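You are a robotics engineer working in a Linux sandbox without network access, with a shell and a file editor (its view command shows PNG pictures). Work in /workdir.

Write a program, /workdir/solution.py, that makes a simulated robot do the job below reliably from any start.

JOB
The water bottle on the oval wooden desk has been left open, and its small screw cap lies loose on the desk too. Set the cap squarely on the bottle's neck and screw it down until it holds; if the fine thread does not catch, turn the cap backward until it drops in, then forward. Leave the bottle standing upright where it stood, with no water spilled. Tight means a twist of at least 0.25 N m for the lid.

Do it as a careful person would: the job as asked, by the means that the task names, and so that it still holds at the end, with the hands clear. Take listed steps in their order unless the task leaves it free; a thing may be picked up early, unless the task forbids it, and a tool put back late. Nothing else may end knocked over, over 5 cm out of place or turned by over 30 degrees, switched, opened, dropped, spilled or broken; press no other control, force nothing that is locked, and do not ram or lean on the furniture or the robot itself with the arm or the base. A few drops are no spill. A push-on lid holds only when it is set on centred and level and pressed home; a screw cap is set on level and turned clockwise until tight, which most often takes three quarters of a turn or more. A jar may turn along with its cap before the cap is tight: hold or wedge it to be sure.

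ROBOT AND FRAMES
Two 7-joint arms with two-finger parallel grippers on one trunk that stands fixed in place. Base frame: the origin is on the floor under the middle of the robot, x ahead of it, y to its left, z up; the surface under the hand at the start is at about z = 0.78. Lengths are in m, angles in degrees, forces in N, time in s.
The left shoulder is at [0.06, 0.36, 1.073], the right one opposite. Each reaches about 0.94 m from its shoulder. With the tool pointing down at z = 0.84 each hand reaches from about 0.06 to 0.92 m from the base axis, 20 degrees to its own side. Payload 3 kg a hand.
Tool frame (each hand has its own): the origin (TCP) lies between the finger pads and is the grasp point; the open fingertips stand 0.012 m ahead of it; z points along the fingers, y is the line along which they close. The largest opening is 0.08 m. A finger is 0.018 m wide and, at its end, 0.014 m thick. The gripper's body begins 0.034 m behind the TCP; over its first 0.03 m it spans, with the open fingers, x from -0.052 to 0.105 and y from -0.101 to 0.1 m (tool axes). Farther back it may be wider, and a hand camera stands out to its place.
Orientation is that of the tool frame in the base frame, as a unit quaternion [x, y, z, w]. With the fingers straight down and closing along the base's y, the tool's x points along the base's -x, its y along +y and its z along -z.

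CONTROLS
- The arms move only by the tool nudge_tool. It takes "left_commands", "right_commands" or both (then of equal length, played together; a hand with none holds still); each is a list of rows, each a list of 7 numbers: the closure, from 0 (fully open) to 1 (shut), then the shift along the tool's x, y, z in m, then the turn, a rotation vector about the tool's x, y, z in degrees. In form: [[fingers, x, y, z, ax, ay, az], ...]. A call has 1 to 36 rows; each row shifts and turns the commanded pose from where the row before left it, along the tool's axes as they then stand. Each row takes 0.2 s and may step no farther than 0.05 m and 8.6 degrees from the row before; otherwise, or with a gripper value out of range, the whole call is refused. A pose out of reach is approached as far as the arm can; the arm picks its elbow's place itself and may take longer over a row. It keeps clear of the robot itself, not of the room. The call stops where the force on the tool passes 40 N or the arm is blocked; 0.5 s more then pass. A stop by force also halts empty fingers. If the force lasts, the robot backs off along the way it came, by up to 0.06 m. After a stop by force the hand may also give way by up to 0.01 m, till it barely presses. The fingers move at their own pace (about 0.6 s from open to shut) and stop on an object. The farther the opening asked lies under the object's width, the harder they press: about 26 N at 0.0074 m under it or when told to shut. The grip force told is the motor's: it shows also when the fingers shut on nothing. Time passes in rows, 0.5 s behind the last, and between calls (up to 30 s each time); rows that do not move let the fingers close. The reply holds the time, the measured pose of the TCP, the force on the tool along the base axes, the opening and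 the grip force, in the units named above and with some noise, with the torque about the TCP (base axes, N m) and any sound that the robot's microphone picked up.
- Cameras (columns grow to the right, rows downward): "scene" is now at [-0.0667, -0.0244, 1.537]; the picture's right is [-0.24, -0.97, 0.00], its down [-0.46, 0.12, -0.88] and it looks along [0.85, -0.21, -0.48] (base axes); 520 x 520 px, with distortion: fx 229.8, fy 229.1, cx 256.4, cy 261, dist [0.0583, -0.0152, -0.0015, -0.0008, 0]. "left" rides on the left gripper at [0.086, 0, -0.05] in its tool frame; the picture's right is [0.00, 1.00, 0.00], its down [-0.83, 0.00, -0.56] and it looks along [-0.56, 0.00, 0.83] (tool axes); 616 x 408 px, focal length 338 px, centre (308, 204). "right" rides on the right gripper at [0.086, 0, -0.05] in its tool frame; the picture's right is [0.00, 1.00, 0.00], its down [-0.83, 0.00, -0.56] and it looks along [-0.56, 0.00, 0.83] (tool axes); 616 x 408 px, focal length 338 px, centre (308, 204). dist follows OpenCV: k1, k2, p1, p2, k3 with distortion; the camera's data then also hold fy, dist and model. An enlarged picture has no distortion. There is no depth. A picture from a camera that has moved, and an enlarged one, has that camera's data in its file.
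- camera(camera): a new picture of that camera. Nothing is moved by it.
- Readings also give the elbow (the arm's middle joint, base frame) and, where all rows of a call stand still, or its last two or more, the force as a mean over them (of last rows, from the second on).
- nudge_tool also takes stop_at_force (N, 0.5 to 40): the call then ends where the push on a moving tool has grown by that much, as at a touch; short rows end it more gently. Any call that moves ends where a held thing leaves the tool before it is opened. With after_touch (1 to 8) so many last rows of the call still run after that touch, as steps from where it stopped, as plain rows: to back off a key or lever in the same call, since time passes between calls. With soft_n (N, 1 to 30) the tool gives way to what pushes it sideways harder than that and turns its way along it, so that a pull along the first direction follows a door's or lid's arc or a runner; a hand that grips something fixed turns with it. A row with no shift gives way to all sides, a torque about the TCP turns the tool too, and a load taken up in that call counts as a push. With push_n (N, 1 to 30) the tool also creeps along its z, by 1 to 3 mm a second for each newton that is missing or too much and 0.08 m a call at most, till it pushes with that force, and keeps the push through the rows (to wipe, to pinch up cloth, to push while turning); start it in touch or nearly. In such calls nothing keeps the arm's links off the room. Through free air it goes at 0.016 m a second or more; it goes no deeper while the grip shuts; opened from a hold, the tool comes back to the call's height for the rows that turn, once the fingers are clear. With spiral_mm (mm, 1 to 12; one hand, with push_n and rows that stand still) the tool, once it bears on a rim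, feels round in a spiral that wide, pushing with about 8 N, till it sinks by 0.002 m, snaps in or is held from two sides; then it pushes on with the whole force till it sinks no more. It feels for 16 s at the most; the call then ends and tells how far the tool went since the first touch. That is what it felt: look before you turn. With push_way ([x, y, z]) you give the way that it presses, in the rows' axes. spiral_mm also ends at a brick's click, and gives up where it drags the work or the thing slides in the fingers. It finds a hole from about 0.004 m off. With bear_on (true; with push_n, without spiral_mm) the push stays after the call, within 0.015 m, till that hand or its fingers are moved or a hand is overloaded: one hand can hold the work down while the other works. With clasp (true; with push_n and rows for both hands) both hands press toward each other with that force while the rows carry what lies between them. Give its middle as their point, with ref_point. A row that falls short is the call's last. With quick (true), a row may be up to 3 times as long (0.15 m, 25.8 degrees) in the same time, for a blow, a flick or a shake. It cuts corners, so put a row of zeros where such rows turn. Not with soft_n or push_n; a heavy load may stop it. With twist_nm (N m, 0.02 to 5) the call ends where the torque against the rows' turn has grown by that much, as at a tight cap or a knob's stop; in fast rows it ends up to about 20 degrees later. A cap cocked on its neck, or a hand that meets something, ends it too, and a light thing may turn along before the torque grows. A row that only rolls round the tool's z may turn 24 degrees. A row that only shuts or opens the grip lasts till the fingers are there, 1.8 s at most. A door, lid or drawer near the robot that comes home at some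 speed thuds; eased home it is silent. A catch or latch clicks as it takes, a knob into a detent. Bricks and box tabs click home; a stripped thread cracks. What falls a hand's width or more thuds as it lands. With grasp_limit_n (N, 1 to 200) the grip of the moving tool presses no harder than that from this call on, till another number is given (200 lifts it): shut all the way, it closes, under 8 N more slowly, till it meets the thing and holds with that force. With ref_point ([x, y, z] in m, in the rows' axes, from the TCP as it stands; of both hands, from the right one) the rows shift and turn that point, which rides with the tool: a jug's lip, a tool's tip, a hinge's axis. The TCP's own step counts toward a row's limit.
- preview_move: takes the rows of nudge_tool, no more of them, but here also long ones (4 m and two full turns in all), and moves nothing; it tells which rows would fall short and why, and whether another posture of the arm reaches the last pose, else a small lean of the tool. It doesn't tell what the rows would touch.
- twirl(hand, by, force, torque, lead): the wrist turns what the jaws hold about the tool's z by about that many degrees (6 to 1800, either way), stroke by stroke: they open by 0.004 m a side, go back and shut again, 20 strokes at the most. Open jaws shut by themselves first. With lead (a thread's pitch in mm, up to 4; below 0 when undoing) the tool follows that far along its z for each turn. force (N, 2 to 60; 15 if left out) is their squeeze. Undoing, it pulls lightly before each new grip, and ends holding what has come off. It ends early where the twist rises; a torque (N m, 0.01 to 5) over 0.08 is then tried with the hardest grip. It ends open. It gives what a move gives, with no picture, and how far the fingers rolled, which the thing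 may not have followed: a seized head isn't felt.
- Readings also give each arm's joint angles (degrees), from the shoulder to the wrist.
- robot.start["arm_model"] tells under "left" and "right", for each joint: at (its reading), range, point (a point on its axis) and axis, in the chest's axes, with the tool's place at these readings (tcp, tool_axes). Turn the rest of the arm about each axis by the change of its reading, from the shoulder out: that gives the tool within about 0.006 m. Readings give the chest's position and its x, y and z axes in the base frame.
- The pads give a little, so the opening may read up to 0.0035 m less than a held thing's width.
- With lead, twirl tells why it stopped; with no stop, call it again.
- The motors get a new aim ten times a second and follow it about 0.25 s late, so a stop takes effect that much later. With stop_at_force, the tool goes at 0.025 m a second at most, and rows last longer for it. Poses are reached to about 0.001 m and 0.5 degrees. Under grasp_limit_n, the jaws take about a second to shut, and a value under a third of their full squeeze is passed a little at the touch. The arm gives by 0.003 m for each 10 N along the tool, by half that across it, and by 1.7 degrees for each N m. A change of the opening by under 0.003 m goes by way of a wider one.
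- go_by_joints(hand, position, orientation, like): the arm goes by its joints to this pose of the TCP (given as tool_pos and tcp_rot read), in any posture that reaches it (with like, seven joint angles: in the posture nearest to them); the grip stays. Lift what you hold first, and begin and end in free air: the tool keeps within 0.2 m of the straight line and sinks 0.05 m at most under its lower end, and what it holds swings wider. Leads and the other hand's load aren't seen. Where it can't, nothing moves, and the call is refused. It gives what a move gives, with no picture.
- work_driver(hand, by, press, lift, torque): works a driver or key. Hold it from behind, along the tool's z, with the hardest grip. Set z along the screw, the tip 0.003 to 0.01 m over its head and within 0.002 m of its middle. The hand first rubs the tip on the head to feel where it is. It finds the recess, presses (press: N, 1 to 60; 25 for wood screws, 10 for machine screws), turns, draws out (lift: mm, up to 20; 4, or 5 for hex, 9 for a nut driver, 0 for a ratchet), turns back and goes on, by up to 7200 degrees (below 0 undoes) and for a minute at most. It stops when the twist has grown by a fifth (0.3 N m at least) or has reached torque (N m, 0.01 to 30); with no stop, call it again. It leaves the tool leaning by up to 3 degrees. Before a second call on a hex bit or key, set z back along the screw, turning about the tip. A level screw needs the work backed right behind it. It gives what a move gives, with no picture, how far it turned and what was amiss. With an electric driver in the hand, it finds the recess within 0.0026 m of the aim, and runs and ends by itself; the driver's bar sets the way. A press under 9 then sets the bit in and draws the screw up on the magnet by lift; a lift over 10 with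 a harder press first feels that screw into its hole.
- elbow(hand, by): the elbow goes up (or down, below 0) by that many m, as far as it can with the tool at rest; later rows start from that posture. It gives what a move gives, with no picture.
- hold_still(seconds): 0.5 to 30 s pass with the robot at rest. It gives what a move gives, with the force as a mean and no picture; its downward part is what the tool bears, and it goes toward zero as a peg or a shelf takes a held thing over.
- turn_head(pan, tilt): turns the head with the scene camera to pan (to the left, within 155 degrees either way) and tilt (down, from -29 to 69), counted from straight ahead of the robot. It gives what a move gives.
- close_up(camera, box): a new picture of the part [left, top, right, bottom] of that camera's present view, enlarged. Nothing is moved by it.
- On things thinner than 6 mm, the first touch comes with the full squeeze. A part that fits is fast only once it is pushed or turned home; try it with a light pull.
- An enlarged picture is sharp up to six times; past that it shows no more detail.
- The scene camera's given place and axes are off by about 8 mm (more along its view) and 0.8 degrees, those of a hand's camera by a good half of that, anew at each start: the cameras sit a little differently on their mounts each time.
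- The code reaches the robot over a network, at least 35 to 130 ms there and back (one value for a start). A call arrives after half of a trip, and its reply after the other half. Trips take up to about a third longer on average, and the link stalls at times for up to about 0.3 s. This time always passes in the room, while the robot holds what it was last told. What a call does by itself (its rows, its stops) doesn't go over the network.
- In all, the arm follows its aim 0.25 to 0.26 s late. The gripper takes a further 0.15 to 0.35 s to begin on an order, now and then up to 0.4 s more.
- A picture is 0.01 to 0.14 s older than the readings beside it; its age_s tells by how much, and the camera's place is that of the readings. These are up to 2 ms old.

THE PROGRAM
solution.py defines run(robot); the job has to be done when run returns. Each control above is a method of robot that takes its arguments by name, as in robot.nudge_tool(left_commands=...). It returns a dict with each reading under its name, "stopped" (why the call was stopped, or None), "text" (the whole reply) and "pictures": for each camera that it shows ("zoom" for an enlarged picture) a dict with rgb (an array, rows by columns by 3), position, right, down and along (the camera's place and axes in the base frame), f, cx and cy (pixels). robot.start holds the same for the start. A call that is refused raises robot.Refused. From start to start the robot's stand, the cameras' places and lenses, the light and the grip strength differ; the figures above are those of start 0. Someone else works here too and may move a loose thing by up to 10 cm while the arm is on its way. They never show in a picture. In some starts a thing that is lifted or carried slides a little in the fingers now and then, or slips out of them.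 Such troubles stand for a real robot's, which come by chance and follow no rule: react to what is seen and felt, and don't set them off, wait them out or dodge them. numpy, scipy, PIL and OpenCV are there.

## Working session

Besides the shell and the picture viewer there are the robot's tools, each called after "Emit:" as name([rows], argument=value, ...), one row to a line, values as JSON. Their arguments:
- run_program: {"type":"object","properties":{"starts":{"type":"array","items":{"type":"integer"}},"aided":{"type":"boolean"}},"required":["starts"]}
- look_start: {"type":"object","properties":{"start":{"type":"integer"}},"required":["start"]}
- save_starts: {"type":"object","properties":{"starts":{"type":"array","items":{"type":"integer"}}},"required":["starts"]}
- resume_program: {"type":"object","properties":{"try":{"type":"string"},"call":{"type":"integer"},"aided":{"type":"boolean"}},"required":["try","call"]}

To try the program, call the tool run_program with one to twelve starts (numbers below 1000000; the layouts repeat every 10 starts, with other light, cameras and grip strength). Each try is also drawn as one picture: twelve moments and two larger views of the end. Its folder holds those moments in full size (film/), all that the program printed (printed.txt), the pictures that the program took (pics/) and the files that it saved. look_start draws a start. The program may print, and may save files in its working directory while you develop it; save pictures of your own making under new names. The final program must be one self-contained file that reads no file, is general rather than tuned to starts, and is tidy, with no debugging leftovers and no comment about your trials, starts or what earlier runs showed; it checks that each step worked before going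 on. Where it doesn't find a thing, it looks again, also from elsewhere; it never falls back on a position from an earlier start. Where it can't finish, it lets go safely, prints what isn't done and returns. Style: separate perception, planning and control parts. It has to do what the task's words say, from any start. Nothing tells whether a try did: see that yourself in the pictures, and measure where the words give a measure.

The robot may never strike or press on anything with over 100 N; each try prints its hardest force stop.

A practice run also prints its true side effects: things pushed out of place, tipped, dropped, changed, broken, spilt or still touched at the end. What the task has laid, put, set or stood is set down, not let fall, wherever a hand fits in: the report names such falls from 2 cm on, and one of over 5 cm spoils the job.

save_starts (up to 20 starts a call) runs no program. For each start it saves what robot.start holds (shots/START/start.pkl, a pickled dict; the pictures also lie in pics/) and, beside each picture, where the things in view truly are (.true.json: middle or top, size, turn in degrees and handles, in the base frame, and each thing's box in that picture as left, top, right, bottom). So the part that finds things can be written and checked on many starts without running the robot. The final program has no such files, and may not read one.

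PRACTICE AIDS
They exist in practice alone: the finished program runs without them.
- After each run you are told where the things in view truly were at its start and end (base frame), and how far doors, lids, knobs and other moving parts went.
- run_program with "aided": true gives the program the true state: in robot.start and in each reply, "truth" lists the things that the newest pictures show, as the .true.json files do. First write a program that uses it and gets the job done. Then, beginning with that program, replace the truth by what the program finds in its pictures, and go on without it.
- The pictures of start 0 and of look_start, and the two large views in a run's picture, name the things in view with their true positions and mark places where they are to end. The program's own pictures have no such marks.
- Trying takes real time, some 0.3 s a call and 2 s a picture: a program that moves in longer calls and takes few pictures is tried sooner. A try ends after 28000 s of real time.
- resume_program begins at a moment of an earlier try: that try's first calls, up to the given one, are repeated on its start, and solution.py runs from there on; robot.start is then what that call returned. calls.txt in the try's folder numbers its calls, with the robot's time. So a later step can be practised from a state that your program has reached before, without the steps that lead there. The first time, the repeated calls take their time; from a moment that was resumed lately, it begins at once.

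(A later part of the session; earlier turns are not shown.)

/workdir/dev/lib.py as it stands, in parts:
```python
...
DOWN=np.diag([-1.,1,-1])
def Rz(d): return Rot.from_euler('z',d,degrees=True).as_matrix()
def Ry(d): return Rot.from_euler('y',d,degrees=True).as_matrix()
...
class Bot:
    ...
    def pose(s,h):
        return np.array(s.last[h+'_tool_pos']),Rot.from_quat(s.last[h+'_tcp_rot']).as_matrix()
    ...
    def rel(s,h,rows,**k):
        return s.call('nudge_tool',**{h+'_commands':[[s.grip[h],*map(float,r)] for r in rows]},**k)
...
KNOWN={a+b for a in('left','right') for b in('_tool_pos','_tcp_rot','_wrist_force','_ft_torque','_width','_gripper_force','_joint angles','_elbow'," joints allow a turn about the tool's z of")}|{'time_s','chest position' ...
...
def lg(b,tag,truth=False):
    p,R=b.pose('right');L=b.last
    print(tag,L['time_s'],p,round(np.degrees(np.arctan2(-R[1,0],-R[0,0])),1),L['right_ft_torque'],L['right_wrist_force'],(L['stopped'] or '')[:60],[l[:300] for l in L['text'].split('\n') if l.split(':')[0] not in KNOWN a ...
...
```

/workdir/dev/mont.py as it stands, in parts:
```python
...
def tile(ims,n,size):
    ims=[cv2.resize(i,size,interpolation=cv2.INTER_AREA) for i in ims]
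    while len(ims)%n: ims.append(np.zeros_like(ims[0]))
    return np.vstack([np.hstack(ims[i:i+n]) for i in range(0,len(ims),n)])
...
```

Emit:
resume_program(try="runs/005_start1", call=26, aided=true)

```text
start 1: the program ran to its end; ended at 71 s after 28 calls; force stops 0; side effects: water is still touched; water/cap is still touched; picture: runs/012_start1/film.png
truly, at the start (base frame, m): water bottle middle [0.76, -0.1, 0.886], turned 0.0 degrees; lid middle [0.73, 0.05, 0.786], turned 0.0 degrees
truly, at the end (base frame, m): water bottle middle [0.76, -0.1, 0.887], turned 5.0 degrees; lid middle [0.76, -0.1, 0.994], turned -18.0 degrees; desk drawer middle [0.745, -0.241, 0.661], slid to 0.0 (shut 0.0, open 0.3); laptop charger cord middle [1.098, -0.295, 0.795]; desk chair middle [0.684, -0.178, 0.444], turned 0.0 degrees; laptop lid middle [1.056, -0.393, 0.795], turned to -0.0 degrees (shut 0.0, open 125.0); laptop middle [1.056, -0.393, 0.786], turned 0.0 degrees
truly, parts that move: desk drawer slides from 0 (shut) to 300 (open) mm: 0 at the start, 0 to 0 on the way, 0 at the end; laptop lid turns from 0 (shut) to 125 (open) degrees: -0 at the start, -0 to -0 on the way, -0 at the end
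hover 39.2 [ 0.756  -0.1013  1.0249] 100.2 [0.01, -0.02, -0.03] [0.4, 0.7, -0.1]  [] (([0.757, -0.102, 1.016], 173.0, 7), [0.76, -0.1, 0.886], 0.0, 0)
above 40.5 [ 0.7572 -0.1006  1.0138] 100.3 [0.01, 0.04, 0.0] [-0.5, 0.3, -0.2]  [] (([0.758, -0.101, 1.005], 173.0, 7), [0.76, -0.1, 0.886], 0.0, 0)
touch 43.8 [ 0.7581 -0.0999  1.003 ] 100.3 [0.02, 0.1, 0.0] [-0.4, 0.6, -0.8] stopped in row 13 (right hand): the force on the tool change [] (([0.759, -0.101, 0.994], 173.0, 7), [0.76, -0.1, 0.886], 0.0, 0)
spiral 61.0 [ 0.7584 -0.0994  1.003 ] 100.8 [-0.02, 0.18, 0.0] [-1.0, -1.5, 6.9]  ['the right tool went since the first touch: [-0.0001, 0.0003, -0.0001]'] (([0.76, -0.1, 0.994], 174.0, 7), [0.76, -0.1, 0.887], 5.0, 0)
fwd 62.4 [ 0.759  -0.0999  1.0026] 76.4 [-0.12, 0.1, 0.01] [-1.6, -1.8, 5.2]  [] (([0.76, -0.1, 0.994], 149.0, 7), [0.76, -0.1, 0.887], 5.0, 0)
fwd 63.6 [ 0.7586 -0.1     1.0028] 52.2 [-0.06, 0.11, -0.01] [-0.4, -1.6, 4.0]  [] (([0.759, -0.1, 0.994], 125.0, 7), [0.76, -0.1, 0.887], 5.0, 0)
fwd 64.9 [ 0.7582 -0.0998  1.003 ] 28.0 [-0.02, 0.06, -0.02] [0.4, -0.4, 5.4]  [] (([0.759, -0.1, 0.994], 101.0, 7), [0.76, -0.1, 0.887], 5.0, 0)
fwd 66.3 [ 0.7586 -0.1003  1.0029] 3.9 [0.01, 0.09, -0.01] [-0.3, -0.9, 4.3]  [] (([0.759, -0.1, 0.994], 78.0, 7), [0.76, -0.1, 0.887], 5.0, 0)
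fwd 67.5 [ 0.7591 -0.1004  1.0026] -20.1 [-0.12, 0.02, -0.01] [-0.6, -2.1, 5.2]  [] (([0.759, -0.1, 0.994], 54.0, 7), [0.76, -0.1, 0.887], 5.0, 0)
fwd 68.8 [ 0.7589 -0.0999  1.0028] -44.3 [-0.03, 0.03, 0.0] [-0.6, -2.1, 4.6]  [] (([0.759, -0.099, 0.994], 30.0, 6), [0.76, -0.1, 0.887], 5.0, 0)
fwd 70.0 [ 0.7589 -0.1005  1.0028] -68.1 [-0.05, 0.11, 0.04] [-0.8, -1.7, 4.8]  [] (([0.759, -0.1, 0.994], 6.0, 7), [0.76, -0.1, 0.887], 5.0, 0)
fwd 71.3 [ 0.7587 -0.1009  1.0026] -92.1 [-0.08, 0.14, -0.01] [-0.7, -1.6, 4.3]  [] (([0.76, -0.1, 0.994], -18.0, 8), [0.76, -0.1, 0.887], 5.0, 0)
```

```bash
cd /workdir; cat runs/012_start1/printed.txt | cut -c1-400 | head -5
```

```text
hover 39.2 [ 0.756  -0.1013  1.0249] 100.2 [0.01, -0.02, -0.03] [0.4, 0.7, -0.1]  [] (([0.757, -0.102, 1.016], 173.0, 7), [0.76, -0.1, 0.886], 0.0, 0)
above 40.5 [ 0.7572 -0.1006  1.0138] 100.3 [0.01, 0.04, 0.0] [-0.5, 0.3, -0.2]  [] (([0.758, -0.101, 1.005], 173.0, 7), [0.76, -0.1, 0.886], 0.0, 0)
touch 43.8 [ 0.7581 -0.0999  1.003 ] 100.3 [0.02, 0.1, 0.0] [-0.4, 0.6, -0.8] stopped in row 13 (right hand): the force on the tool change [] (([0.759, -0.101, 0.994], 173.0, 7), [0.76, -0.1, 0.886], 0.0, 0)
spiral 61.0 [ 0.7584 -0.0994  1.003 ] 100.8 [-0.02, 0.18, 0.0] [-1.0, -1.5, 6.9]  ['the right tool went since the first touch: [-0.0001, 0.0003, -0.0001]'] (([0.76, -0.1, 0.994], 174.0, 7), [0.76, -0.1, 0.887], 5.0, 0)
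fwd 62.4 [ 0.759  -0.0999  1.0026] 76.4 [-0.12, 0.1, 0.01] [-1.6, -1.8, 5.2]  [] (([0.76, -0.1, 0.994], 149.0, 7), [0.76, -0.1, 0.887], 5.0, 0)
```

```bash
cd /workdir; cat > dev/e10.py <<'E'
class Bot2(Bot):
    def __init__(s,r):
        super().__init__(r); s.T={}; s.pics=[]; s.upd(r.start,'start')
    def upd(s,rep,name):
        for t in rep.get('truth',[]):
            if t['name'] not in('lid','water bottle'): continue
            c=np.array(t['centre']); n=t['name']; key=None
            p,R=s.pose('right')
            held=n=='lid' and s.grip['right']==1 and s.last['right_width']>0.02
            key=np.r_[R.T@(c-p) if held else c,t['tilt']/1000*0.7]
            o=s.T.get(n)
            if o is None or o[2]!=held or np.abs(o[1]-key).max()>0.0022:
                print('  TRUTH',s.last['time_s'],name,n,'held' if held else '',np.round(key[:3],4),'tilt',t['tilt'],'yaw',t['yaw'],'R',p,'L',s.pose('left')[0]); s.T[n]=[c,key,held]
            s.T[n][0]=c
    def call(s,name,**k):
        r=super().call(name,**k); s.upd(r,name)
        ex=[l[:200] for l in r['text'].split('\n') if l.split(':')[0] not in KNOWN and 'mean' not in l and 'stopped' not in l and name not in('camera','close_up')]
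        if ex: print('  NOTE',s.last['time_s'],ex)
        return r
    def go(s,h,p,R,step=0.035,**k):
        rows=s.rows(h,np.array(p,float),R,step,8)+[[s.grip[h]]+Z]*2
        for i in range(0,len(rows),36):
            s.call('nudge_tool',**{h+'_commands':rows[i:i+36]},**k)
            if s.last['stopped']: print('  STOP',s.last['stopped'][:80]);break
    def pic(s,h,tag):
        r=s.call('camera',camera=h)
        s.pics.append(dict(tag=tag,hand=h,pic=r['pictures'][h],pose=s.pose(h),truth=r['truth'],width=s.last[h+'_width']))
        pickle.dump(s.pics,open('pics.pkl','wb'))
def run(robot):
    b=Bot2(robot)
    b.go('left',[0.5,0.42,1.15],DOWN)
    b.go('right',[0.60,-0.05,1.15],DOWN); b.pic('right','survey')
    for k in range(3):
        B=b.T['water bottle'][0]; C=b.T['lid'][0] if 'lid' in b.T else B+[-0.03,0.15,-0.1]
        yaw=np.degrees(np.arctan2(*(B-C)[1::-1])); Rc=Rz(yaw)@DOWN
        b.go('right',[C[0],C[1],1.02],Rz(yaw+120)@DOWN); b.pic('right','cap')
        b.go('right',[C[0],C[1],1.02],Rc); b.pic('right','cap')
        if 'lid' in b.T and np.linalg.norm(C-b.T['lid'][0])>0.004: continue
        b.go('right',[C[0],C[1],0.90],Rc); b.pic('right','cap')
        if 'lid' in b.T and np.linalg.norm(C-b.T['lid'][0])>0.004: b.go('right',[C[0],C[1],1.02],Rc); continue
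        b.go('right',[C[0],C[1],0.825],Rc); b.pic('right','cap')
        if 'lid' in b.T and np.linalg.norm(C-b.T['lid'][0])>0.004: b.go('right',[C[0],C[1],1.02],Rc); continue
        break
    b.go('right',[C[0],C[1],0.80],Rc)
    b.rel('right',[[0,0,0.002,0,0,0]]*10,stop_at_force=3)
    z=b.pose('right')[0][2]
    b.go('right',[C[0],C[1],z+0.003],Rc); b.pic('right','pregrip')
    b.grip['right']=1.
    b.rel('right',[Z]*2); print('touch',z,'grip',b.last['right_width'],b.last['right_gripper_force']); b.pic('right','grip')
    b.go('right',[C[0],C[1],1.04],Rc); b.pic('right','held')
    B=b.T['water bottle'][0]
    Rn=Rz(60)@DOWN
    b.go('right',[B[0],B[1],1.05],Rn); b.pic('right','neck')
    if b.last['right_width']<0.02:
        b.call('hold_still',seconds=2); b.call('camera',camera='scene'); print('DROPPED'); return
    Rh=Rz(-70)@Ry(-90)@DOWN@Rz(180)
    B=b.T['water bottle'][0]; p=B*[1,1,0]+[0,0,0.88]
    b.call('go_by_joints',hand='left',position=list(p-0.2*Rh[:,2]+[0,0,0.12]),orientation=list(Rot.from_matrix(Rh).as_quat()),like=[15,50,10,100,120,60,35])
    for k in range(3):
        B=b.T['water bottle'][0]; p=B*[1,1,0]+[0,0,0.88]
        b.go('left',p-0.08*Rh[:,2],Rh); b.pic('left','body')
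        if np.linalg.norm(B-b.T['water bottle'][0])<0.003: break
    b.go('left',p-0.004*Rh[:,2],Rh,step=0.01,stop_at_force=3)
    b.grip['left']=1.
    b.rel('left',[Z]*2,grasp_limit_n=20); print('hold',b.last['left_width'],b.last['left_gripper_force'])
    B=b.T['water bottle'][0]
    b.go('right',[B[0],B[1],1.04],Rn); b.pic('right','neck')
    Rn=Rz(140)@DOWN
    b.go('right',[B[0],B[1],1.03],Rn); b.pic('right','neck')
    b.go('right',[B[0],B[1],1.014],Rn); b.pic('right','neck')
    if b.last['right_width']<0.02: print('DROPPED'); return
    b.rel('right',[[0,0,0.001,0,0,0]]*16,stop_at_force=3); lg(b,'touch')
    if b.pose('right')[0][2]>1.004:
        b.rel('right',[Z]*5,push_n=6,spiral_mm=4,grasp_limit_n=200); lg(b,'spiral')
    b.pic('right','seated')
    b.rel('right',[[0,0,0,0,0,-3]]*12,push_n=4,twist_nm=0.08); lg(b,'back')
    for s in range(3):
        room=b.last["right joints allow a turn about the tool's z of"] if "right joints allow a turn about the tool's z of" in b.last else None
        n=int(min(30,(room[0]-25)//8)) if room else 20
        b.rel('right',[[0,0,0,0,0,8]]*n,push_n=4,twist_nm=0.15); lg(b,f'fwd {room} {n}')
        if b.last['stopped']: break
        b.grip['right']=0.45; b.rel('right',[Z]*1); b.rel('right',[[0,0,0,0,0,-20]]*9+[Z]); b.grip['right']=1; b.rel('right',[Z]*2)
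    tq=[]
    for i in range(20):
        b.rel('right',[[0,0,0,0,0,3]]); tq.append(b.last['right_ft_torque'][2])
        if tq[-1]>0.45: break
    lg(b,f'tight {tq}',1)
    b.grip['right']=0; b.rel('right',[Z]); b.pic('right','done'); b.rel('right',[[0,0,-0.02,0,0,0]]*2); b.pic('right','done')
    b.grip['left']=0; b.rel('left',[Z]); b.rel('left',[[0,0,-0.02,0,0,0]]*5)
E
cat dev/lib.py dev/e10.py > solution.py
```

```text
(no output)
```

Emit:
run_program(starts=[0,2,3,4,5,6], aided=true)

```text
start 0: the program ran to its end; ended at 73 s after 53 calls; force stops 0; side effects: none; picture: runs/013_start0/film.png
truly, at the start (base frame, m): water bottle middle [0.71, -0.05, 0.886], turned 0.0 degrees
truly, at the end (base frame, m): water bottle middle [0.708, -0.05, 0.886], turned 4.0 degrees; lid middle [0.708, -0.05, 0.99], turned -46.0 degrees; desk drawer middle [0.695, -0.191, 0.661], slid to 0.0 (shut 0.0, open 0.3); desk chair middle [0.634, -0.128, 0.444], turned 0.0 degrees
truly, parts that move: desk drawer slides from 0 (shut) to 300 (open) mm: 0 at the start, 0 to 0 on the way, 0 at the end; laptop lid turns from 0 (shut) to 125 (open) degrees: -0 at the start, -0 to -0 on the way, -0 at the end
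  TRUTH 0.0 start water bottle  [ 0.71  -0.05   0.886] tilt 0 yaw 0.0 R [ 0.6146 -0.264   1.1528] L [0.5089 0.2022 1.2054]
  TRUTH 4.8 nudge_tool lid  [0.68  0.1   0.786] tilt 0 yaw 0.0 R [ 0.6004 -0.0486  1.1512] L [0.497  0.4199 1.1507]
  TRUTH 20.9 nudge_tool lid held [-0.0003  0.0001  0.0087] tilt 0 yaw 0.0 R [0.6799 0.1003 0.7957] L [0.497  0.4198 1.1507]
touch 0.7925 grip 0.0305 25.8
hold 0.0604 17.7
touch 48.4 [ 0.7078 -0.0499  1.0022] 140.0 [-0.01, 0.01, 0.0] [0.2, -0.2, -0.4] stopped in row 15 (right hand): the force on the tool change [] 
back 49.5 [ 0.7079 -0.0498  1.0021] 143.7 [0.0, 0.01, -0.04] [1.0, -0.2, 0.2] stopped in row 3 (right hand): the torque grew by the amount [] 
fwd [240.0, -110.0] 26 55.3 [ 0.7086 -0.05    0.9997] -64.4 [-0.04, 0.08, 0.0] [-0.3, 0.2, 3.6]  [] 
  TRUTH 56.4 nudge_tool lid  [ 0.709 -0.05   0.991] tilt 0 yaw 14.0 R [ 0.7083 -0.0501  0.9975] L [ 0.7068 -0.0457  0.8797]
  TRUTH 60.9 nudge_tool lid held [ 0.0006 -0.      0.0066] tilt 0 yaw 14.0 R [ 0.7077 -0.0495  0.9976] L [ 0.7065 -0.0458  0.8797]
fwd [210.0, -140.0] 23 62.9 [ 0.7081 -0.0497  0.9972] 71.3 [0.02, 0.0, -0.2] [0.9, 0.2, -0.5] stopped in row 7 (right hand): the torque grew by the amount [] 
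tight [0.25, 0.29, 0.31, 0.42, 0.44, 0.48] 67.4 [ 0.7075 -0.0504  0.9971] 54.4 [-0.06, -0.13, 0.48] [1.7, -1.5, 0.4]  [] (([0.707, -0.051, 0.99], -47.0, 0), [0.708, -0.051, 0.887], 3.0, 0)
  TRUTH 68.9 nudge_tool lid  [ 0.708 -0.05   0.99 ] tilt 0 yaw -46.0 R [ 0.7077 -0.0502  0.9972] L [ 0.7068 -0.0455  0.8797]

start 2: the program ran to its end; ended at 74 s after 53 calls; force stops 0; side effects: none; picture: runs/013_start2/film.png
truly, at the start (base frame, m): water bottle middle [0.71, -0.1, 0.886], turned 0.0 degrees; lid middle [0.68, 0.05, 0.786], turned 0.0 degrees
truly, at the end (base frame, m): water bottle middle [0.71, -0.1, 0.886], turned 2.0 degrees; lid middle [0.71, -0.1, 0.99], turned -48.0 degrees; desk drawer middle [0.695, -0.241, 0.661], slid to 0.0 (shut 0.0, open 0.3); desk chair middle [0.634, -0.178, 0.444], turned 0.0 degrees
truly, parts that move: desk drawer slides from 0 (shut) to 300 (open) mm: 0 at the start, 0 to 0 on the way, 0 at the end; laptop lid turns from 0 (shut) to 125 (open) degrees: -0 at the start, -0 to -0 on the way, -0 at the end
  TRUTH 0.0 start water bottle  [ 0.71  -0.1    0.886] tilt 0 yaw 0.0 R [ 0.6029 -0.272   1.1452] L [0.5139 0.227  1.154 ]
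  TRUTH 0.0 start lid  [0.68  0.05  0.786] tilt 0 yaw 0.0 R [ 0.6029 -0.272   1.1452] L [0.5139 0.227  1.154 ]
  TRUTH 20.8 nudge_tool lid held [0.0001 0.     0.0083] tilt 0 yaw 0.0 R [0.68   0.0499 0.7953] L [0.4998 0.4203 1.1493]
touch 0.7923 grip 0.0301 31.2
hold 0.0608 17.4
touch 48.9 [ 0.7099 -0.1     1.0029] 140.1 [0.09, -0.11, 0.01] [0.2, 0.1, -0.5] stopped in row 14 (right hand): the force on the tool change [] 
back 50.1 [ 0.7098 -0.1001  1.0028] 143.4 [0.0, 0.0, -0.02] [-0.1, 0.3, 0.5] stopped in row 3 (right hand): the torque grew by the amount [] 
fwd [250.0, -110.0] 28 56.2 [ 0.7101 -0.1002  1.0005] -80.4 [-0.07, -0.25, 0.05] [0.3, 0.1, 2.6]  [] 
  TRUTH 57.9 nudge_tool lid  [ 0.71  -0.1    0.991] tilt 0 yaw -2.0 R [ 0.7087 -0.1     0.9994] L [ 0.7082 -0.0963  0.8798]
  TRUTH 62.1 nudge_tool lid held [0.0002 0.0001 0.0081] tilt 0 yaw -2.0 R [ 0.7091 -0.0998  0.9991] L [ 0.708  -0.0963  0.8798]
fwd [200.0, -150.0] 21 63.7 [ 0.7098 -0.0995  0.9988] 68.8 [0.1, 0.04, -0.18] [0.0, -0.3, 0.2] stopped in row 6 (right hand): the torque grew by the amount [] 
tight [0.23, 0.32, 0.36, 0.37, 0.43, 0.46] 68.5 [ 0.7096 -0.0999  0.9987] 52.0 [0.02, 0.04, 0.46] [-0.6, -0.6, 0.4]  [] (([0.709, -0.1, 0.99], -49.0, 0), [0.709, -0.1, 0.887], 1.0, 0)
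  TRUTH 70.2 nudge_tool lid  [ 0.71 -0.1   0.99] tilt 0 yaw -48.0 R [ 0.7102 -0.1     0.9987] L [ 0.7082 -0.0961  0.8798]

start 3: the program ran to its end; ended at 78 s after 54 calls; force stops 0; side effects: none; picture: runs/013_start3/film.png
truly, at the start (base frame, m): water bottle middle [0.71, -0.05, 0.886], turned 0.0 degrees; lid middle [0.68, 0.1, 0.786], turned 0.0 degrees
truly, at the end (base frame, m): water bottle middle [0.71, -0.05, 0.886], turned 1.0 degrees; lid middle [0.71, -0.05, 0.99], turned -49.0 degrees; desk drawer middle [0.695, -0.191, 0.661], slid to 0.0 (shut 0.0, open 0.3); desk chair middle [0.634, -0.128, 0.444], turned 0.0 degrees
truly, parts that move: desk drawer slides from 0 (shut) to 300 (open) mm: 0 at the start, 0 to 0 on the way, 0 at the end; laptop lid turns from 0 (shut) to 125 (open) degrees: -0 at the start, -0 to -0 on the way, -0 at the end
  TRUTH 0.0 start water bottle  [ 0.71  -0.05   0.886] tilt 0 yaw 0.0 R [ 0.5968 -0.1981  1.1774] L [0.5549 0.2675 1.1241]
  TRUTH 0.0 start lid  [0.68  0.1   0.786] tilt 0 yaw 0.0 R [ 0.5968 -0.1981  1.1774] L [0.5549 0.2675 1.1241]
  TRUTH 21.2 nudge_tool lid held [0.0005 0.0004 0.0086] tilt 0 yaw 0.0 R [0.6808 0.0994 0.7956] L [0.5003 0.4197 1.1521]
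touch 0.7926 grip 0.0304 40.3
hold 0.0604 19.2
touch 50.5 [ 0.7098 -0.0494  1.0018] 140.4 [0.05, -0.1, 0.04] [-0.9, 0.2, 1.9] stopped in row 15 (right hand): the force on the tool change [] 
back 51.9 [ 0.71   -0.0491  1.0019] 143.9 [0.08, -0.06, -0.05] [-0.9, -0.9, -0.1] stopped in row 3 (right hand): the torque grew by the amount [] 
fwd [240.0, -110.0] 26 57.7 [ 0.7105 -0.05    0.9996] -64.3 [-0.06, 0.23, 0.03] [-0.7, -1.9, 3.5]  [] 
  TRUTH 59.4 nudge_tool lid  [ 0.71  -0.05   0.991] tilt 0 yaw 14.0 R [ 0.7105 -0.0502  0.9996] L [ 0.7082 -0.0443  0.8804]
  TRUTH 64.0 nudge_tool lid held [0.0002 0.0002 0.0067] tilt 0 yaw 14.0 R [ 0.7101 -0.0497  0.9977] L [ 0.7082 -0.0443  0.8804]
fwd [220.0, -140.0] 24 66.1 [ 0.7105 -0.0498  0.9972] 70.5 [0.01, -0.02, -0.15] [0.1, 1.1, -0.7] stopped in row 8 (right hand): the torque grew by the amount [] 
tight [0.26, 0.27, 0.33, 0.31, 0.45, 0.44, 0.46] 72.1 [ 0.7102 -0.049   0.9968] 50.4 [-0.02, -0.01, 0.46] [-0.6, -1.9, 1.5]  [] (([0.71, -0.049, 0.99], -51.0, 0), [0.71, -0.05, 0.887], 0.0, 0)
  TRUTH 73.5 nudge_tool lid  [ 0.71 -0.05  0.99] tilt 0 yaw -49.0 R [ 0.71   -0.049   0.9959] L [ 0.7082 -0.0444  0.8804]

start 4: the program ran to its end; ended at 75 s after 55 calls; force stops 0; side effects: none; picture: runs/013_start4/film.png
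truly, at the start (base frame, m): water bottle middle [0.76, -0.1, 0.886], turned 0.0 degrees
truly, at the end (base frame, m): water bottle middle [0.759, -0.1, 0.886], turned 2.0 degrees; lid middle [0.759, -0.1, 0.99], turned -49.0 degrees; desk drawer middle [0.745, -0.241, 0.661], slid to 0.0 (shut 0.0, open 0.3); desk chair middle [0.684, -0.178, 0.444], turned 0.0 degrees
truly, parts that move: desk drawer slides from 0 (shut) to 300 (open) mm: 0 at the start, 0 to 0 on the way, 0 at the end; laptop lid turns from 0 (shut) to 125 (open) degrees: -0 at the start, -0 to -0 on the way, -0 at the end
  TRUTH 0.0 start water bottle  [ 0.76  -0.1    0.886] tilt 0 yaw 0.0 R [ 0.5802 -0.2537  1.1663] L [0.494  0.1761 1.16  ]
  TRUTH 4.6 nudge_tool lid  [0.73  0.05  0.786] tilt 0 yaw 0.0 R [ 0.5998 -0.0498  1.1495] L [0.4983 0.4198 1.1514]
  TRUTH 20.8 nudge_tool lid held [ 0.0001 -0.0001  0.0084] tilt 0 yaw 0.0 R [0.7301 0.0499 0.7954] L [0.4985 0.4197 1.1514]
touch 0.7925 grip 0.0304 24.5
hold 0.0605 18.0
touch 49.1 [ 0.7587 -0.1005  1.0028] 140.2 [0.05, 0.01, 0.03] [-0.4, 0.2, -0.3] stopped in row 15 (right hand): the force on the tool change [] 
back 50.3 [ 0.7588 -0.1004  1.0028] 143.6 [0.0, 0.01, -0.03] [1.2, 0.3, 0.3] stopped in row 3 (right hand): the torque grew by the amount [] 
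fwd [250.0, -100.0] 28 56.5 [ 0.7588 -0.1006  1.0004] -80.3 [-0.06, 0.19, 0.0] [0.3, 0.4, 3.8]  [] 
  TRUTH 57.6 nudge_tool lid  [ 0.759 -0.1    0.991] tilt 0 yaw -2.0 R [ 0.759  -0.1004  0.9981] L [ 0.7593 -0.1007  0.8805]
  TRUTH 61.6 nudge_tool lid held [0.0002 0.0005 0.0073] tilt 0 yaw -2.0 R [ 0.7594 -0.0997  0.9983] L [ 0.7595 -0.1006  0.8805]
fwd [200.0, -150.0] 21 63.2 [ 0.7593 -0.1     0.9979] 70.0 [0.0, 0.05, -0.14] [-0.3, 0.3, 0.7] stopped in row 6 (right hand): the torque grew by the amount [] 
tight [0.28, 0.29, 0.31, 0.38, 0.45, 0.44, 0.41, 0.48] 69.5 [ 0.7591 -0.0997  0.9978] 47.2 [0.03, 0.02, 0.48] [0.1, 0.5, 0.0]  [] (([0.759, -0.1, 0.99], -51.0, 0), [0.759, -0.1, 0.887], 2.0, 0)
  TRUTH 71.0 nudge_tool lid  [ 0.759 -0.1    0.99 ] tilt 0 yaw -49.0 R [ 0.7589 -0.0998  0.9978] L [ 0.7595 -0.1007  0.8805]

start 5: the program ran to its end; ended at 76 s after 54 calls; force stops 0; side effects: none; picture: runs/013_start5/film.png
truly, at the start (base frame, m): water bottle middle [0.71, -0.1, 0.886], turned 0.0 degrees; lid middle [0.68, 0.05, 0.786], turned 0.0 degrees
truly, at the end (base frame, m): water bottle middle [0.71, -0.1, 0.886], turned 1.0 degrees; lid middle [0.71, -0.1, 0.99], turned -51.0 degrees; desk drawer middle [0.695, -0.241, 0.661], slid to 0.0 (shut 0.0, open 0.3); desk chair middle [0.634, -0.178, 0.444], turned 0.0 degrees
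truly, parts that move: desk drawer slides from 0 (shut) to 300 (open) mm: 0 at the start, 0 to 0 on the way, 0 at the end; laptop lid turns from 0 (shut) to 125 (open) degrees: -0 at the start, -0 to -0 on the way, -0 at the end
  TRUTH 0.0 start water bottle  [ 0.71  -0.1    0.886] tilt 0 yaw 0.0 R [ 0.5475 -0.2859  1.2156] L [0.5625 0.1691 1.1936]
  TRUTH 0.0 start lid  [0.68  0.05  0.786] tilt 0 yaw 0.0 R [ 0.5475 -0.2859  1.2156] L [0.5625 0.1691 1.1936]
  TRUTH 21.2 nudge_tool lid held [0.0011 0.0002 0.0078] tilt 0 yaw 0.0 R [0.679  0.0488 0.7948] L [0.5005 0.4204 1.1492]
touch 0.7926 grip 0.0305 30.4
hold 0.061 16.9
touch 49.8 [ 0.71   -0.1003  1.0012] 140.1 [0.0, -0.01, 0.0] [0.5, -0.4, 0.0] stopped in row 16 (right hand): the force on the tool change [] 
back 51.0 [ 0.7099 -0.1002  1.0012] 143.4 [-0.01, -0.04, -0.03] [0.4, -0.1, 1.5] stopped in row 3 (right hand): the torque grew by the amount [] 
fwd [250.0, -110.0] 28 57.1 [ 0.7099 -0.1007  0.9985] -80.6 [0.03, 0.21, 0.05] [-0.4, -0.9, 3.8]  [] 
  TRUTH 58.3 nudge_tool lid  [ 0.71  -0.1    0.991] tilt 0 yaw -2.0 R [ 0.7098 -0.0998  0.9969] L [ 0.7091 -0.0968  0.8797]
  TRUTH 62.8 nudge_tool lid held [-0.0004 -0.0001  0.0058] tilt 0 yaw -2.0 R [ 0.71   -0.1004  0.9968] L [ 0.709  -0.0968  0.8797]
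fwd [200.0, -150.0] 21 64.4 [ 0.7102 -0.1004  0.9964] 69.0 [-0.01, -0.03, -0.16] [0.0, 1.0, -0.8] stopped in row 6 (right hand): the torque grew by the amount [] 
tight [0.25, 0.3, 0.34, 0.38, 0.45, 0.45, 0.57] 69.9 [ 0.7101 -0.1002  0.9962] 49.2 [-0.12, -0.1, 0.57] [-0.8, -0.4, -0.3]  [] (([0.71, -0.1, 0.99], -52.0, 0), [0.71, -0.1, 0.887], 0.0, 0)
  TRUTH 71.8 nudge_tool lid  [ 0.71 -0.1   0.99] tilt 0 yaw -51.0 R [ 0.7099 -0.1008  0.9964] L [ 0.709  -0.0968  0.8797]

start 6: the program ran to its end; ended at 79 s after 55 calls; force stops 0; side effects: none; picture: runs/013_start6/film.png
truly, at the start (base frame, m): water bottle middle [0.71, -0.05, 0.886], turned 0.0 degrees
truly, at the end (base frame, m): water bottle middle [0.71, -0.05, 0.886], turned 1.0 degrees; lid middle [0.71, -0.05, 0.99], turned -50.0 degrees; desk drawer middle [0.695, -0.191, 0.661], slid to 0.0 (shut 0.0, open 0.3); desk chair middle [0.634, -0.128, 0.444], turned 0.0 degrees
truly, parts that move: desk drawer slides from 0 (shut) to 300 (open) mm: 0 at the start, 0 to 0 on the way, 0 at the end; laptop lid turns from 0 (shut) to 125 (open) degrees: -0 at the start, -0 to -0 on the way, -0 at the end
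  TRUTH 0.0 start water bottle  [ 0.71  -0.05   0.886] tilt 0 yaw 0.0 R [ 0.582  -0.2011  1.1731] L [0.4871 0.1964 1.214 ]
  TRUTH 4.5 nudge_tool lid  [0.68  0.1   0.786] tilt 0 yaw 0.0 R [ 0.5998 -0.0504  1.1498] L [0.4999 0.4194 1.1505]
  TRUTH 21.6 nudge_tool lid held [-0.0004 -0.0004  0.0076] tilt 0 yaw 0.0 R [0.6803 0.1005 0.7946] L [0.4999 0.4194 1.1505]
touch 0.7923 grip 0.0303 40.7
hold 0.0609 18.5
touch 50.9 [ 0.7104 -0.0499  1.001 ] 140.1 [0.01, 0.03, 0.0] [-0.6, -0.7, -0.3] stopped in row 16 (right hand): the force on the tool change [] 
back 52.2 [ 0.7107 -0.05    1.001 ] 143.9 [0.0, -0.02, -0.03] [0.1, -0.1, 0.3] stopped in row 3 (right hand): the torque grew by the amount [] 
fwd [240.0, -110.0] 26 58.1 [ 0.7107 -0.05    0.9987] -64.2 [-0.18, 0.11, 0.02] [-1.4, -1.5, 3.3]  [] 
  TRUTH 60.1 nudge_tool lid  [ 0.71  -0.05   0.991] tilt 0 yaw 14.0 R [ 0.7107 -0.0499  0.9987] L [ 0.7087 -0.0457  0.8805]
  TRUTH 64.3 nudge_tool lid held [-0.0004  0.0002  0.0053] tilt 0 yaw 14.0 R [ 0.7104 -0.0503  0.9963] L [ 0.7088 -0.0456  0.8805]
fwd [220.0, -140.0] 24 66.3 [ 0.7106 -0.0502  0.9958] 70.0 [-0.05, 0.0, -0.13] [-1.6, -1.0, 0.1] stopped in row 8 (right hand): the torque grew by the amount [] 
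tight [0.23, 0.3, 0.34, 0.34, 0.44, 0.45, 0.41, 0.81] 72.9 [ 0.7105 -0.0497  0.9954] 48.0 [0.01, 0.02, 0.81] [-1.0, -0.3, 0.0]  [] (([0.71, -0.05, 0.99], -52.0, 0), [0.71, -0.05, 0.887], 0.0, 0)
  TRUTH 74.5 nudge_tool lid  [ 0.711 -0.05   0.99 ] tilt 0 yaw -50.0 R [ 0.7105 -0.0498  0.9955] L [ 0.7087 -0.0454  0.8803]
```

```bash
cd /workdir; python3 - <<'E'
s=open('dev/e10.py').read()
s=s[:s.index("    b.rel('right',[[0,0,0.001,0,0,0]]*16")]
s=s.replace("def upd(s,rep,name):","def upd(s,rep,name):\n        first=name=='start'").replace("print('  TRUTH',s.last['time_s'],name,n,'held' if held else '',np.round(key[:3],4),'tilt',t['tilt'],'yaw',t['yaw'],'R',p,'L',s.pose('left')[0]); s.T","o is not None and print('T',s.last['time_s'],n[:3],'held' if held else '',np.round(key[:3],4),t['tilt'],'R',np.round(p,2),'L',np.round(s.pose('left')[0],2)); s.T")
s=s.replace("print('hold',b.last['left_width'],b.last['left_gripper_force'])","pass").replace("print('touch',z,'grip',b.last['right_width'],b.last['right_gripper_force'])","print(b.last['right_gripper_force'])")
open('dev/e11.py','w').write(s)
E
cat dev/lib.py dev/e11.py > solution.py
```

```text
(no output)
```

Emit:
run_program(starts=[7,8,9,10,11,12,13,14,15,16,17,18], aided=true)

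```text
start 7: the program ran to its end; ended at 46 s after 32 calls; force stops 0; side effects: water is still touched; water/cap is still touched; picture: runs/014_start7/film.png
truly, at the start (base frame, m): water bottle middle [0.76, -0.1, 0.886], turned 0.0 degrees; lid middle [0.73, 0.05, 0.786], turned 0.0 degrees
truly, at the end (base frame, m): water bottle middle [0.761, -0.1, 0.887], turned 1.0 degrees; lid middle [0.761, -0.098, 1.005], turned -141.0 degrees; desk drawer middle [0.745, -0.241, 0.661], slid to 0.0 (shut 0.0, open 0.3); laptop charger cord middle [1.098, -0.295, 0.795]; desk chair middle [0.684, -0.178, 0.444], turned 0.0 degrees; laptop lid middle [1.056, -0.393, 0.795], turned to -0.0 degrees (shut 0.0, open 125.0); laptop middle [1.056, -0.393, 0.786], turned 0.0 degrees
truly, parts that move: desk drawer slides from 0 (shut) to 300 (open) mm: 0 at the start, 0 to 0 on the way, 0 at the end; laptop lid turns from 0 (shut) to 125 (open) degrees: -0 at the start, -0 to -0 on the way, -0 at the end
T 21.4 lid held [-0.0003 -0.0003  0.0081] 0 R [0.73 0.05 0.8 ] L [0.5  0.42 1.15]
39.2

start 8: the program ran to its end; ended at 47 s after 32 calls; force stops 0; side effects: water is still touched; water/cap is still touched; picture: runs/014_start8/film.png
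truly, at the start (base frame, m): water bottle middle [0.71, -0.1, 0.886], turned 0.0 degrees; lid middle [0.68, 0.05, 0.786], turned 0.0 degrees
truly, at the end (base frame, m): water bottle middle [0.71, -0.1, 0.886], turned 0.0 degrees; lid middle [0.711, -0.1, 1.005], turned -142.0 degrees; desk drawer middle [0.695, -0.241, 0.661], slid to 0.0 (shut 0.0, open 0.3); laptop charger cord middle [1.048, -0.295, 0.795]; desk chair middle [0.634, -0.178, 0.444], turned 0.0 degrees; laptop lid middle [1.006, -0.393, 0.795], turned to -0.0 degrees (shut 0.0, open 125.0); laptop middle [1.006, -0.393, 0.786], turned 0.0 degrees
truly, parts that move: desk drawer slides from 0 (shut) to 300 (open) mm: 0 at the start, 0 to 0 on the way, 0 at the end; laptop lid turns from 0 (shut) to 125 (open) degrees: -0 at the start, -0 to -0 on the way, -0 at the end
T 21.7 lid held [0.0007 0.     0.0076] 0 R [0.68 0.05 0.79] L [0.5  0.42 1.15]
21.7
T 47.0 lid held [ 0.0003 -0.0002  0.0101] 0 R [ 0.71 -0.1   1.02] L [ 0.71 -0.09  0.88]

start 9: the program ran to its end; ended at 47 s after 32 calls; force stops 0; side effects: water is still touched; water/cap is still touched; picture: runs/014_start9/film.png
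truly, at the start (base frame, m): water bottle middle [0.71, -0.05, 0.886], turned 0.0 degrees; lid middle [0.68, 0.1, 0.786], turned 0.0 degrees
truly, at the end (base frame, m): water bottle middle [0.711, -0.05, 0.887], turned 1.0 degrees; lid middle [0.71, -0.05, 1.005], turned -141.0 degrees; desk drawer middle [0.695, -0.191, 0.661], slid to 0.0 (shut 0.0, open 0.3); laptop charger cord middle [1.048, -0.245, 0.795]; desk chair middle [0.634, -0.128, 0.444], turned 0.0 degrees; laptop lid middle [1.006, -0.343, 0.795], turned to -0.0 degrees (shut 0.0, open 125.0); laptop middle [1.006, -0.343, 0.786], turned 0.0 degrees
truly, parts that move: desk drawer slides from 0 (shut) to 300 (open) mm: 0 at the start, 0 to 0 on the way, 0 at the end; laptop lid turns from 0 (shut) to 125 (open) degrees: -0 at the start, -0 to -0 on the way, -0 at the end
T 21.4 lid held [-0.0001 -0.0003  0.0085] 0 R [0.68 0.1  0.8 ] L [0.5  0.42 1.15]
36.2

start 10: the program ran to its end; ended at 46 s after 32 calls; force stops 0; side effects: water is still touched; water/cap is still touched; picture: runs/014_start10/film.png
truly, at the start (base frame, m): water bottle middle [0.71, -0.05, 0.886], turned 0.0 degrees
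truly, at the end (base frame, m): water bottle middle [0.71, -0.05, 0.886], turned 0.0 degrees; lid middle [0.709, -0.052, 1.005], turned -142.0 degrees; desk drawer middle [0.695, -0.191, 0.661], slid to 0.0 (shut 0.0, open 0.3); laptop charger cord middle [1.048, -0.245, 0.795]; desk chair middle [0.634, -0.128, 0.444], turned 0.0 degrees; laptop lid middle [1.006, -0.343, 0.795], turned to -0.0 degrees (shut 0.0, open 125.0); laptop middle [1.006, -0.343, 0.786], turned 0.0 degrees
truly, parts that move: desk drawer slides from 0 (shut) to 300 (open) mm: 0 at the start, 0 to 0 on the way, 0 at the end; laptop lid turns from 0 (shut) to 125 (open) degrees: -0 at the start, -0 to -0 on the way, -0 at the end
T 20.5 lid held [-0.0002 -0.0002  0.0085] 0 R [0.68 0.1  0.79] L [0.5  0.42 1.15]
39.7

start 11: the program ran to its end; ended at 45 s after 32 calls; force stops 0; side effects: water is still touched; water/cap is still touched; picture: runs/014_start11/film.png
truly, at the start (base frame, m): water bottle middle [0.76, -0.1, 0.886], turned 0.0 degrees; lid middle [0.73, 0.05, 0.786], turned 0.0 degrees
truly, at the end (base frame, m): water bottle middle [0.761, -0.1, 0.886], turned 0.0 degrees; lid middle [0.761, -0.101, 1.005], turned -141.0 degrees; desk drawer middle [0.745, -0.241, 0.661], slid to 0.0 (shut 0.0, open 0.3); laptop charger cord middle [1.098, -0.295, 0.795]; desk chair middle [0.684, -0.178, 0.444], turned 0.0 degrees; laptop lid middle [1.056, -0.393, 0.795], turned to -0.0 degrees (shut 0.0, open 125.0); laptop middle [1.056, -0.393, 0.786], turned 0.0 degrees
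truly, parts that move: desk drawer slides from 0 (shut) to 300 (open) mm: 0 at the start, 0 to 0 on the way, 0 at the end; laptop lid turns from 0 (shut) to 125 (open) degrees: -0 at the start, -0 to -0 on the way, -0 at the end
T 20.2 lid held [-0.0003 -0.0002  0.0082] 0 R [0.73 0.05 0.8 ] L [0.5  0.42 1.15]
37.3

start 12: the program ran to its end; ended at 46 s after 32 calls; force stops 0; side effects: water is still touched; water/cap is still touched; picture: runs/014_start12/film.png
truly, at the start (base frame, m): water bottle middle [0.71, -0.1, 0.886], turned 0.0 degrees
truly, at the end (base frame, m): water bottle middle [0.709, -0.1, 0.886], turned 1.0 degrees; lid middle [0.709, -0.1, 1.005], turned -141.0 degrees; desk drawer middle [0.695, -0.241, 0.661], slid to 0.0 (shut 0.0, open 0.3); laptop charger cord middle [1.048, -0.295, 0.795]; desk chair middle [0.634, -0.178, 0.444], turned 0.0 degrees; laptop lid middle [1.006, -0.393, 0.795], turned to -0.0 degrees (shut 0.0, open 125.0); laptop middle [1.006, -0.393, 0.786], turned 0.0 degrees
truly, parts that move: desk drawer slides from 0 (shut) to 300 (open) mm: 0 at the start, 0 to 0 on the way, 0 at the end; laptop lid turns from 0 (shut) to 125 (open) degrees: -0 at the start, -0 to -0 on the way, -0 at the end
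T 21.0 lid held [-0.0004 -0.0002  0.0083] 0 R [0.68 0.05 0.8 ] L [0.5  0.42 1.15]
38.9

start 13: the program ran to its end; ended at 45 s after 32 calls; force stops 0; side effects: water is still touched; water/cap is still touched; picture: runs/014_start13/film.png
truly, at the start (base frame, m): water bottle middle [0.71, -0.05, 0.886], turned 0.0 degrees
truly, at the end (base frame, m): water bottle middle [0.71, -0.05, 0.886], turned 0.0 degrees; lid middle [0.708, -0.049, 1.005], turned -141.0 degrees; desk drawer middle [0.695, -0.191, 0.661], slid to 0.0 (shut 0.0, open 0.3); laptop charger cord middle [1.048, -0.245, 0.795]; desk chair middle [0.634, -0.128, 0.444], turned 0.0 degrees; laptop lid middle [1.006, -0.343, 0.795], turned to -0.0 degrees (shut 0.0, open 125.0); laptop middle [1.006, -0.343, 0.786], turned 0.0 degrees
truly, parts that move: desk drawer slides from 0 (shut) to 300 (open) mm: 0 at the start, 0 to 0 on the way, 0 at the end; laptop lid turns from 0 (shut) to 125 (open) degrees: -0 at the start, -0 to -0 on the way, -0 at the end
T 20.6 lid held [-0.0004  0.      0.0075] 0 R [0.68 0.1  0.79] L [0.5  0.42 1.15]
37.9
T 28.0 lid held [-0.0023 -0.0002  0.0099] 0 R [ 0.71 -0.05  1.05] L [0.5  0.42 1.15]

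start 14: the program ran to its end; ended at 46 s after 32 calls; force stops 0; side effects: water is still touched; water/cap is still touched; picture: runs/014_start14/film.png
truly, at the start (base frame, m): water bottle middle [0.76, -0.1, 0.886], turned 0.0 degrees
truly, at the end (base frame, m): water bottle middle [0.76, -0.1, 0.886], turned 0.0 degrees; lid middle [0.76, -0.099, 1.006], turned -141.0 degrees; desk drawer middle [0.745, -0.241, 0.661], slid to 0.0 (shut 0.0, open 0.3); laptop charger cord middle [1.098, -0.295, 0.795]; desk chair middle [0.684, -0.178, 0.444], turned 0.0 degrees; laptop lid middle [1.056, -0.393, 0.795], turned to -0.0 degrees (shut 0.0, open 125.0); laptop middle [1.056, -0.393, 0.786], turned 0.0 degrees
truly, parts that move: desk drawer slides from 0 (shut) to 300 (open) mm: 0 at the start, 0 to 0 on the way, 0 at the end; laptop lid turns from 0 (shut) to 125 (open) degrees: -0 at the start, -0 to -0 on the way, -0 at the end
T 21.0 lid held [-0.0007  0.0003  0.0081] 0 R [0.73 0.05 0.8 ] L [0.5  0.42 1.15]
44.4

start 15: the program ran to its end; ended at 47 s after 32 calls; force stops 0; side effects: water is still touched; water/cap is still touched; picture: runs/014_start15/film.png
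truly, at the start (base frame, m): water bottle middle [0.71, -0.1, 0.886], turned 0.0 degrees; lid middle [0.68, 0.05, 0.786], turned 0.0 degrees
truly, at the end (base frame, m): water bottle middle [0.709, -0.1, 0.886], turned 0.0 degrees; lid middle [0.708, -0.098, 1.003], turned -141.0 degrees; desk drawer middle [0.695, -0.241, 0.661], slid to 0.0 (shut 0.0, open 0.3); laptop charger cord middle [1.048, -0.295, 0.795]; desk chair middle [0.634, -0.178, 0.444], turned 0.0 degrees; laptop lid middle [1.006, -0.393, 0.795], turned to -0.0 degrees (shut 0.0, open 125.0); laptop middle [1.006, -0.393, 0.786], turned 0.0 degrees
truly, parts that move: desk drawer slides from 0 (shut) to 300 (open) mm: 0 at the start, 0 to 0 on the way, 0 at the end; laptop lid turns from 0 (shut) to 125 (open) degrees: -0 at the start, -0 to -0 on the way, -0 at the end
T 21.5 lid held [-0.0001  0.0004  0.0082] 0 R [0.68 0.05 0.8 ] L [0.5  0.42 1.15]
45.0
T 24.0 lid held [-0.0003  0.0006  0.0105] 0 R [0.68 0.05 1.04] L [0.5  0.42 1.15]

start 16: the program ran to its end; ended at 47 s after 32 calls; force stops 0; side effects: water is still touched; water/cap is still touched; picture: runs/014_start16/film.png
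truly, at the start (base frame, m): water bottle middle [0.71, -0.05, 0.886], turned 0.0 degrees; lid middle [0.68, 0.1, 0.786], turned 0.0 degrees
truly, at the end (base frame, m): water bottle middle [0.707, -0.051, 0.886], turned 1.0 degrees; lid middle [0.707, -0.051, 1.004], turned -141.0 degrees; desk drawer middle [0.695, -0.191, 0.661], slid to 0.0 (shut 0.0, open 0.3); laptop charger cord middle [1.048, -0.245, 0.795]; desk chair middle [0.634, -0.128, 0.444], turned 0.0 degrees; laptop lid middle [1.006, -0.343, 0.795], turned to -0.0 degrees (shut 0.0, open 125.0); laptop middle [1.006, -0.343, 0.786], turned 0.0 degrees
truly, parts that move: desk drawer slides from 0 (shut) to 300 (open) mm: 0 at the start, 0 to 0 on the way, 0 at the end; laptop lid turns from 0 (shut) to 125 (open) degrees: -0 at the start, -0 to -0 on the way, -0 at the end
T 21.3 lid held [-0.     -0.0001  0.0086] 0 R [0.68 0.1  0.8 ] L [0.5  0.42 1.15]
36.0
T 40.7 wat  [ 0.707 -0.051  0.887] 0 R [ 0.71 -0.05  1.05] L [ 0.71 -0.05  0.88]

start 17: the program ran to its end; ended at 45 s after 32 calls; force stops 0; side effects: water is still touched; water/cap is still touched; picture: runs/014_start17/film.png
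truly, at the start (base frame, m): water bottle middle [0.76, -0.1, 0.886], turned 0.0 degrees
truly, at the end (base frame, m): water bottle middle [0.758, -0.101, 0.887], turned 1.0 degrees; lid middle [0.758, -0.102, 1.006], turned -142.0 degrees; desk drawer middle [0.745, -0.241, 0.661], slid to 0.0 (shut 0.0, open 0.3); laptop charger cord middle [1.098, -0.295, 0.795]; desk chair middle [0.684, -0.178, 0.444], turned 0.0 degrees; laptop lid middle [1.056, -0.393, 0.795], turned to -0.0 degrees (shut 0.0, open 125.0); laptop middle [1.056, -0.393, 0.786], turned 0.0 degrees
truly, parts that move: desk drawer slides from 0 (shut) to 300 (open) mm: 0 at the start, 0 to 0 on the way, 0 at the end; laptop lid turns from 0 (shut) to 125 (open) degrees: -0 at the start, -0 to -0 on the way, -0 at the end
T 20.6 lid held [ 0.     -0.0003  0.0081] 0 R [0.73 0.05 0.8 ] L [0.5  0.42 1.15]
20.8

start 18: the program ran to its end; ended at 48 s after 32 calls; force stops 0; side effects: water is still touched; water/cap is still touched; picture: runs/014_start18/film.png
truly, at the start (base frame, m): water bottle middle [0.71, -0.1, 0.886], turned 0.0 degrees
truly, at the end (base frame, m): water bottle middle [0.711, -0.099, 0.887], turned 1.0 degrees; lid middle [0.712, -0.1, 1.007], turned -141.0 degrees; desk drawer middle [0.695, -0.241, 0.661], slid to 0.0 (shut 0.0, open 0.3); laptop charger cord middle [1.048, -0.295, 0.795]; desk chair middle [0.634, -0.178, 0.444], turned 0.0 degrees; laptop lid middle [1.006, -0.393, 0.795], turned to -0.0 degrees (shut 0.0, open 125.0); laptop middle [1.006, -0.393, 0.786], turned 0.0 degrees
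truly, parts that move: desk drawer slides from 0 (shut) to 300 (open) mm: 0 at the start, 0 to 0 on the way, 0 at the end; laptop lid turns from 0 (shut) to 125 (open) degrees: -0 at the start, -0 to -0 on the way, -0 at the end
T 21.9 lid held [ 0.0007 -0.0001  0.0088] 0 R [0.68 0.05 0.8 ] L [0.5  0.42 1.15]
41.1
```

```bash
cd /workdir; cat > dev/data.py <<'E'
import pickle,glob,re,numpy as np
def load(pat='runs/01[34]_start*'):
    D={}
    for d in sorted(glob.glob('/workdir/'+pat),key=lambda s:int(re.search(r'start(\d+)',s).group(1))):
        D[int(re.search(r'start(\d+)',d).group(1))]=pickle.load(open(d+'/pics.pkl','rb'))
    return D
def truth(p,n):
    for t in p['truth']:
        if t['name'].startswith(n): return np.array(t['centre'])
E
python3 - <<'E'
import sys; sys.path.insert(0,'dev')
from data import *; from mont import tile; import cv2
D=load()
ims=[]
for s,P in D.items():
    p=[p for p in P if p['tag']=='neck'][2]
    ims.append(p['pic']['rgb'][160:408,208:408,::-1])
cv2.imwrite('dev/v.png',tile(ims,6,(260,322)))
print([p['tag'] for p in D[0]])
E
```

```text
['survey', 'cap', 'cap', 'cap', 'cap', 'pregrip', 'grip', 'held', 'neck', 'body', 'neck', 'neck', 'neck', 'seated', 'done', 'done']
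```

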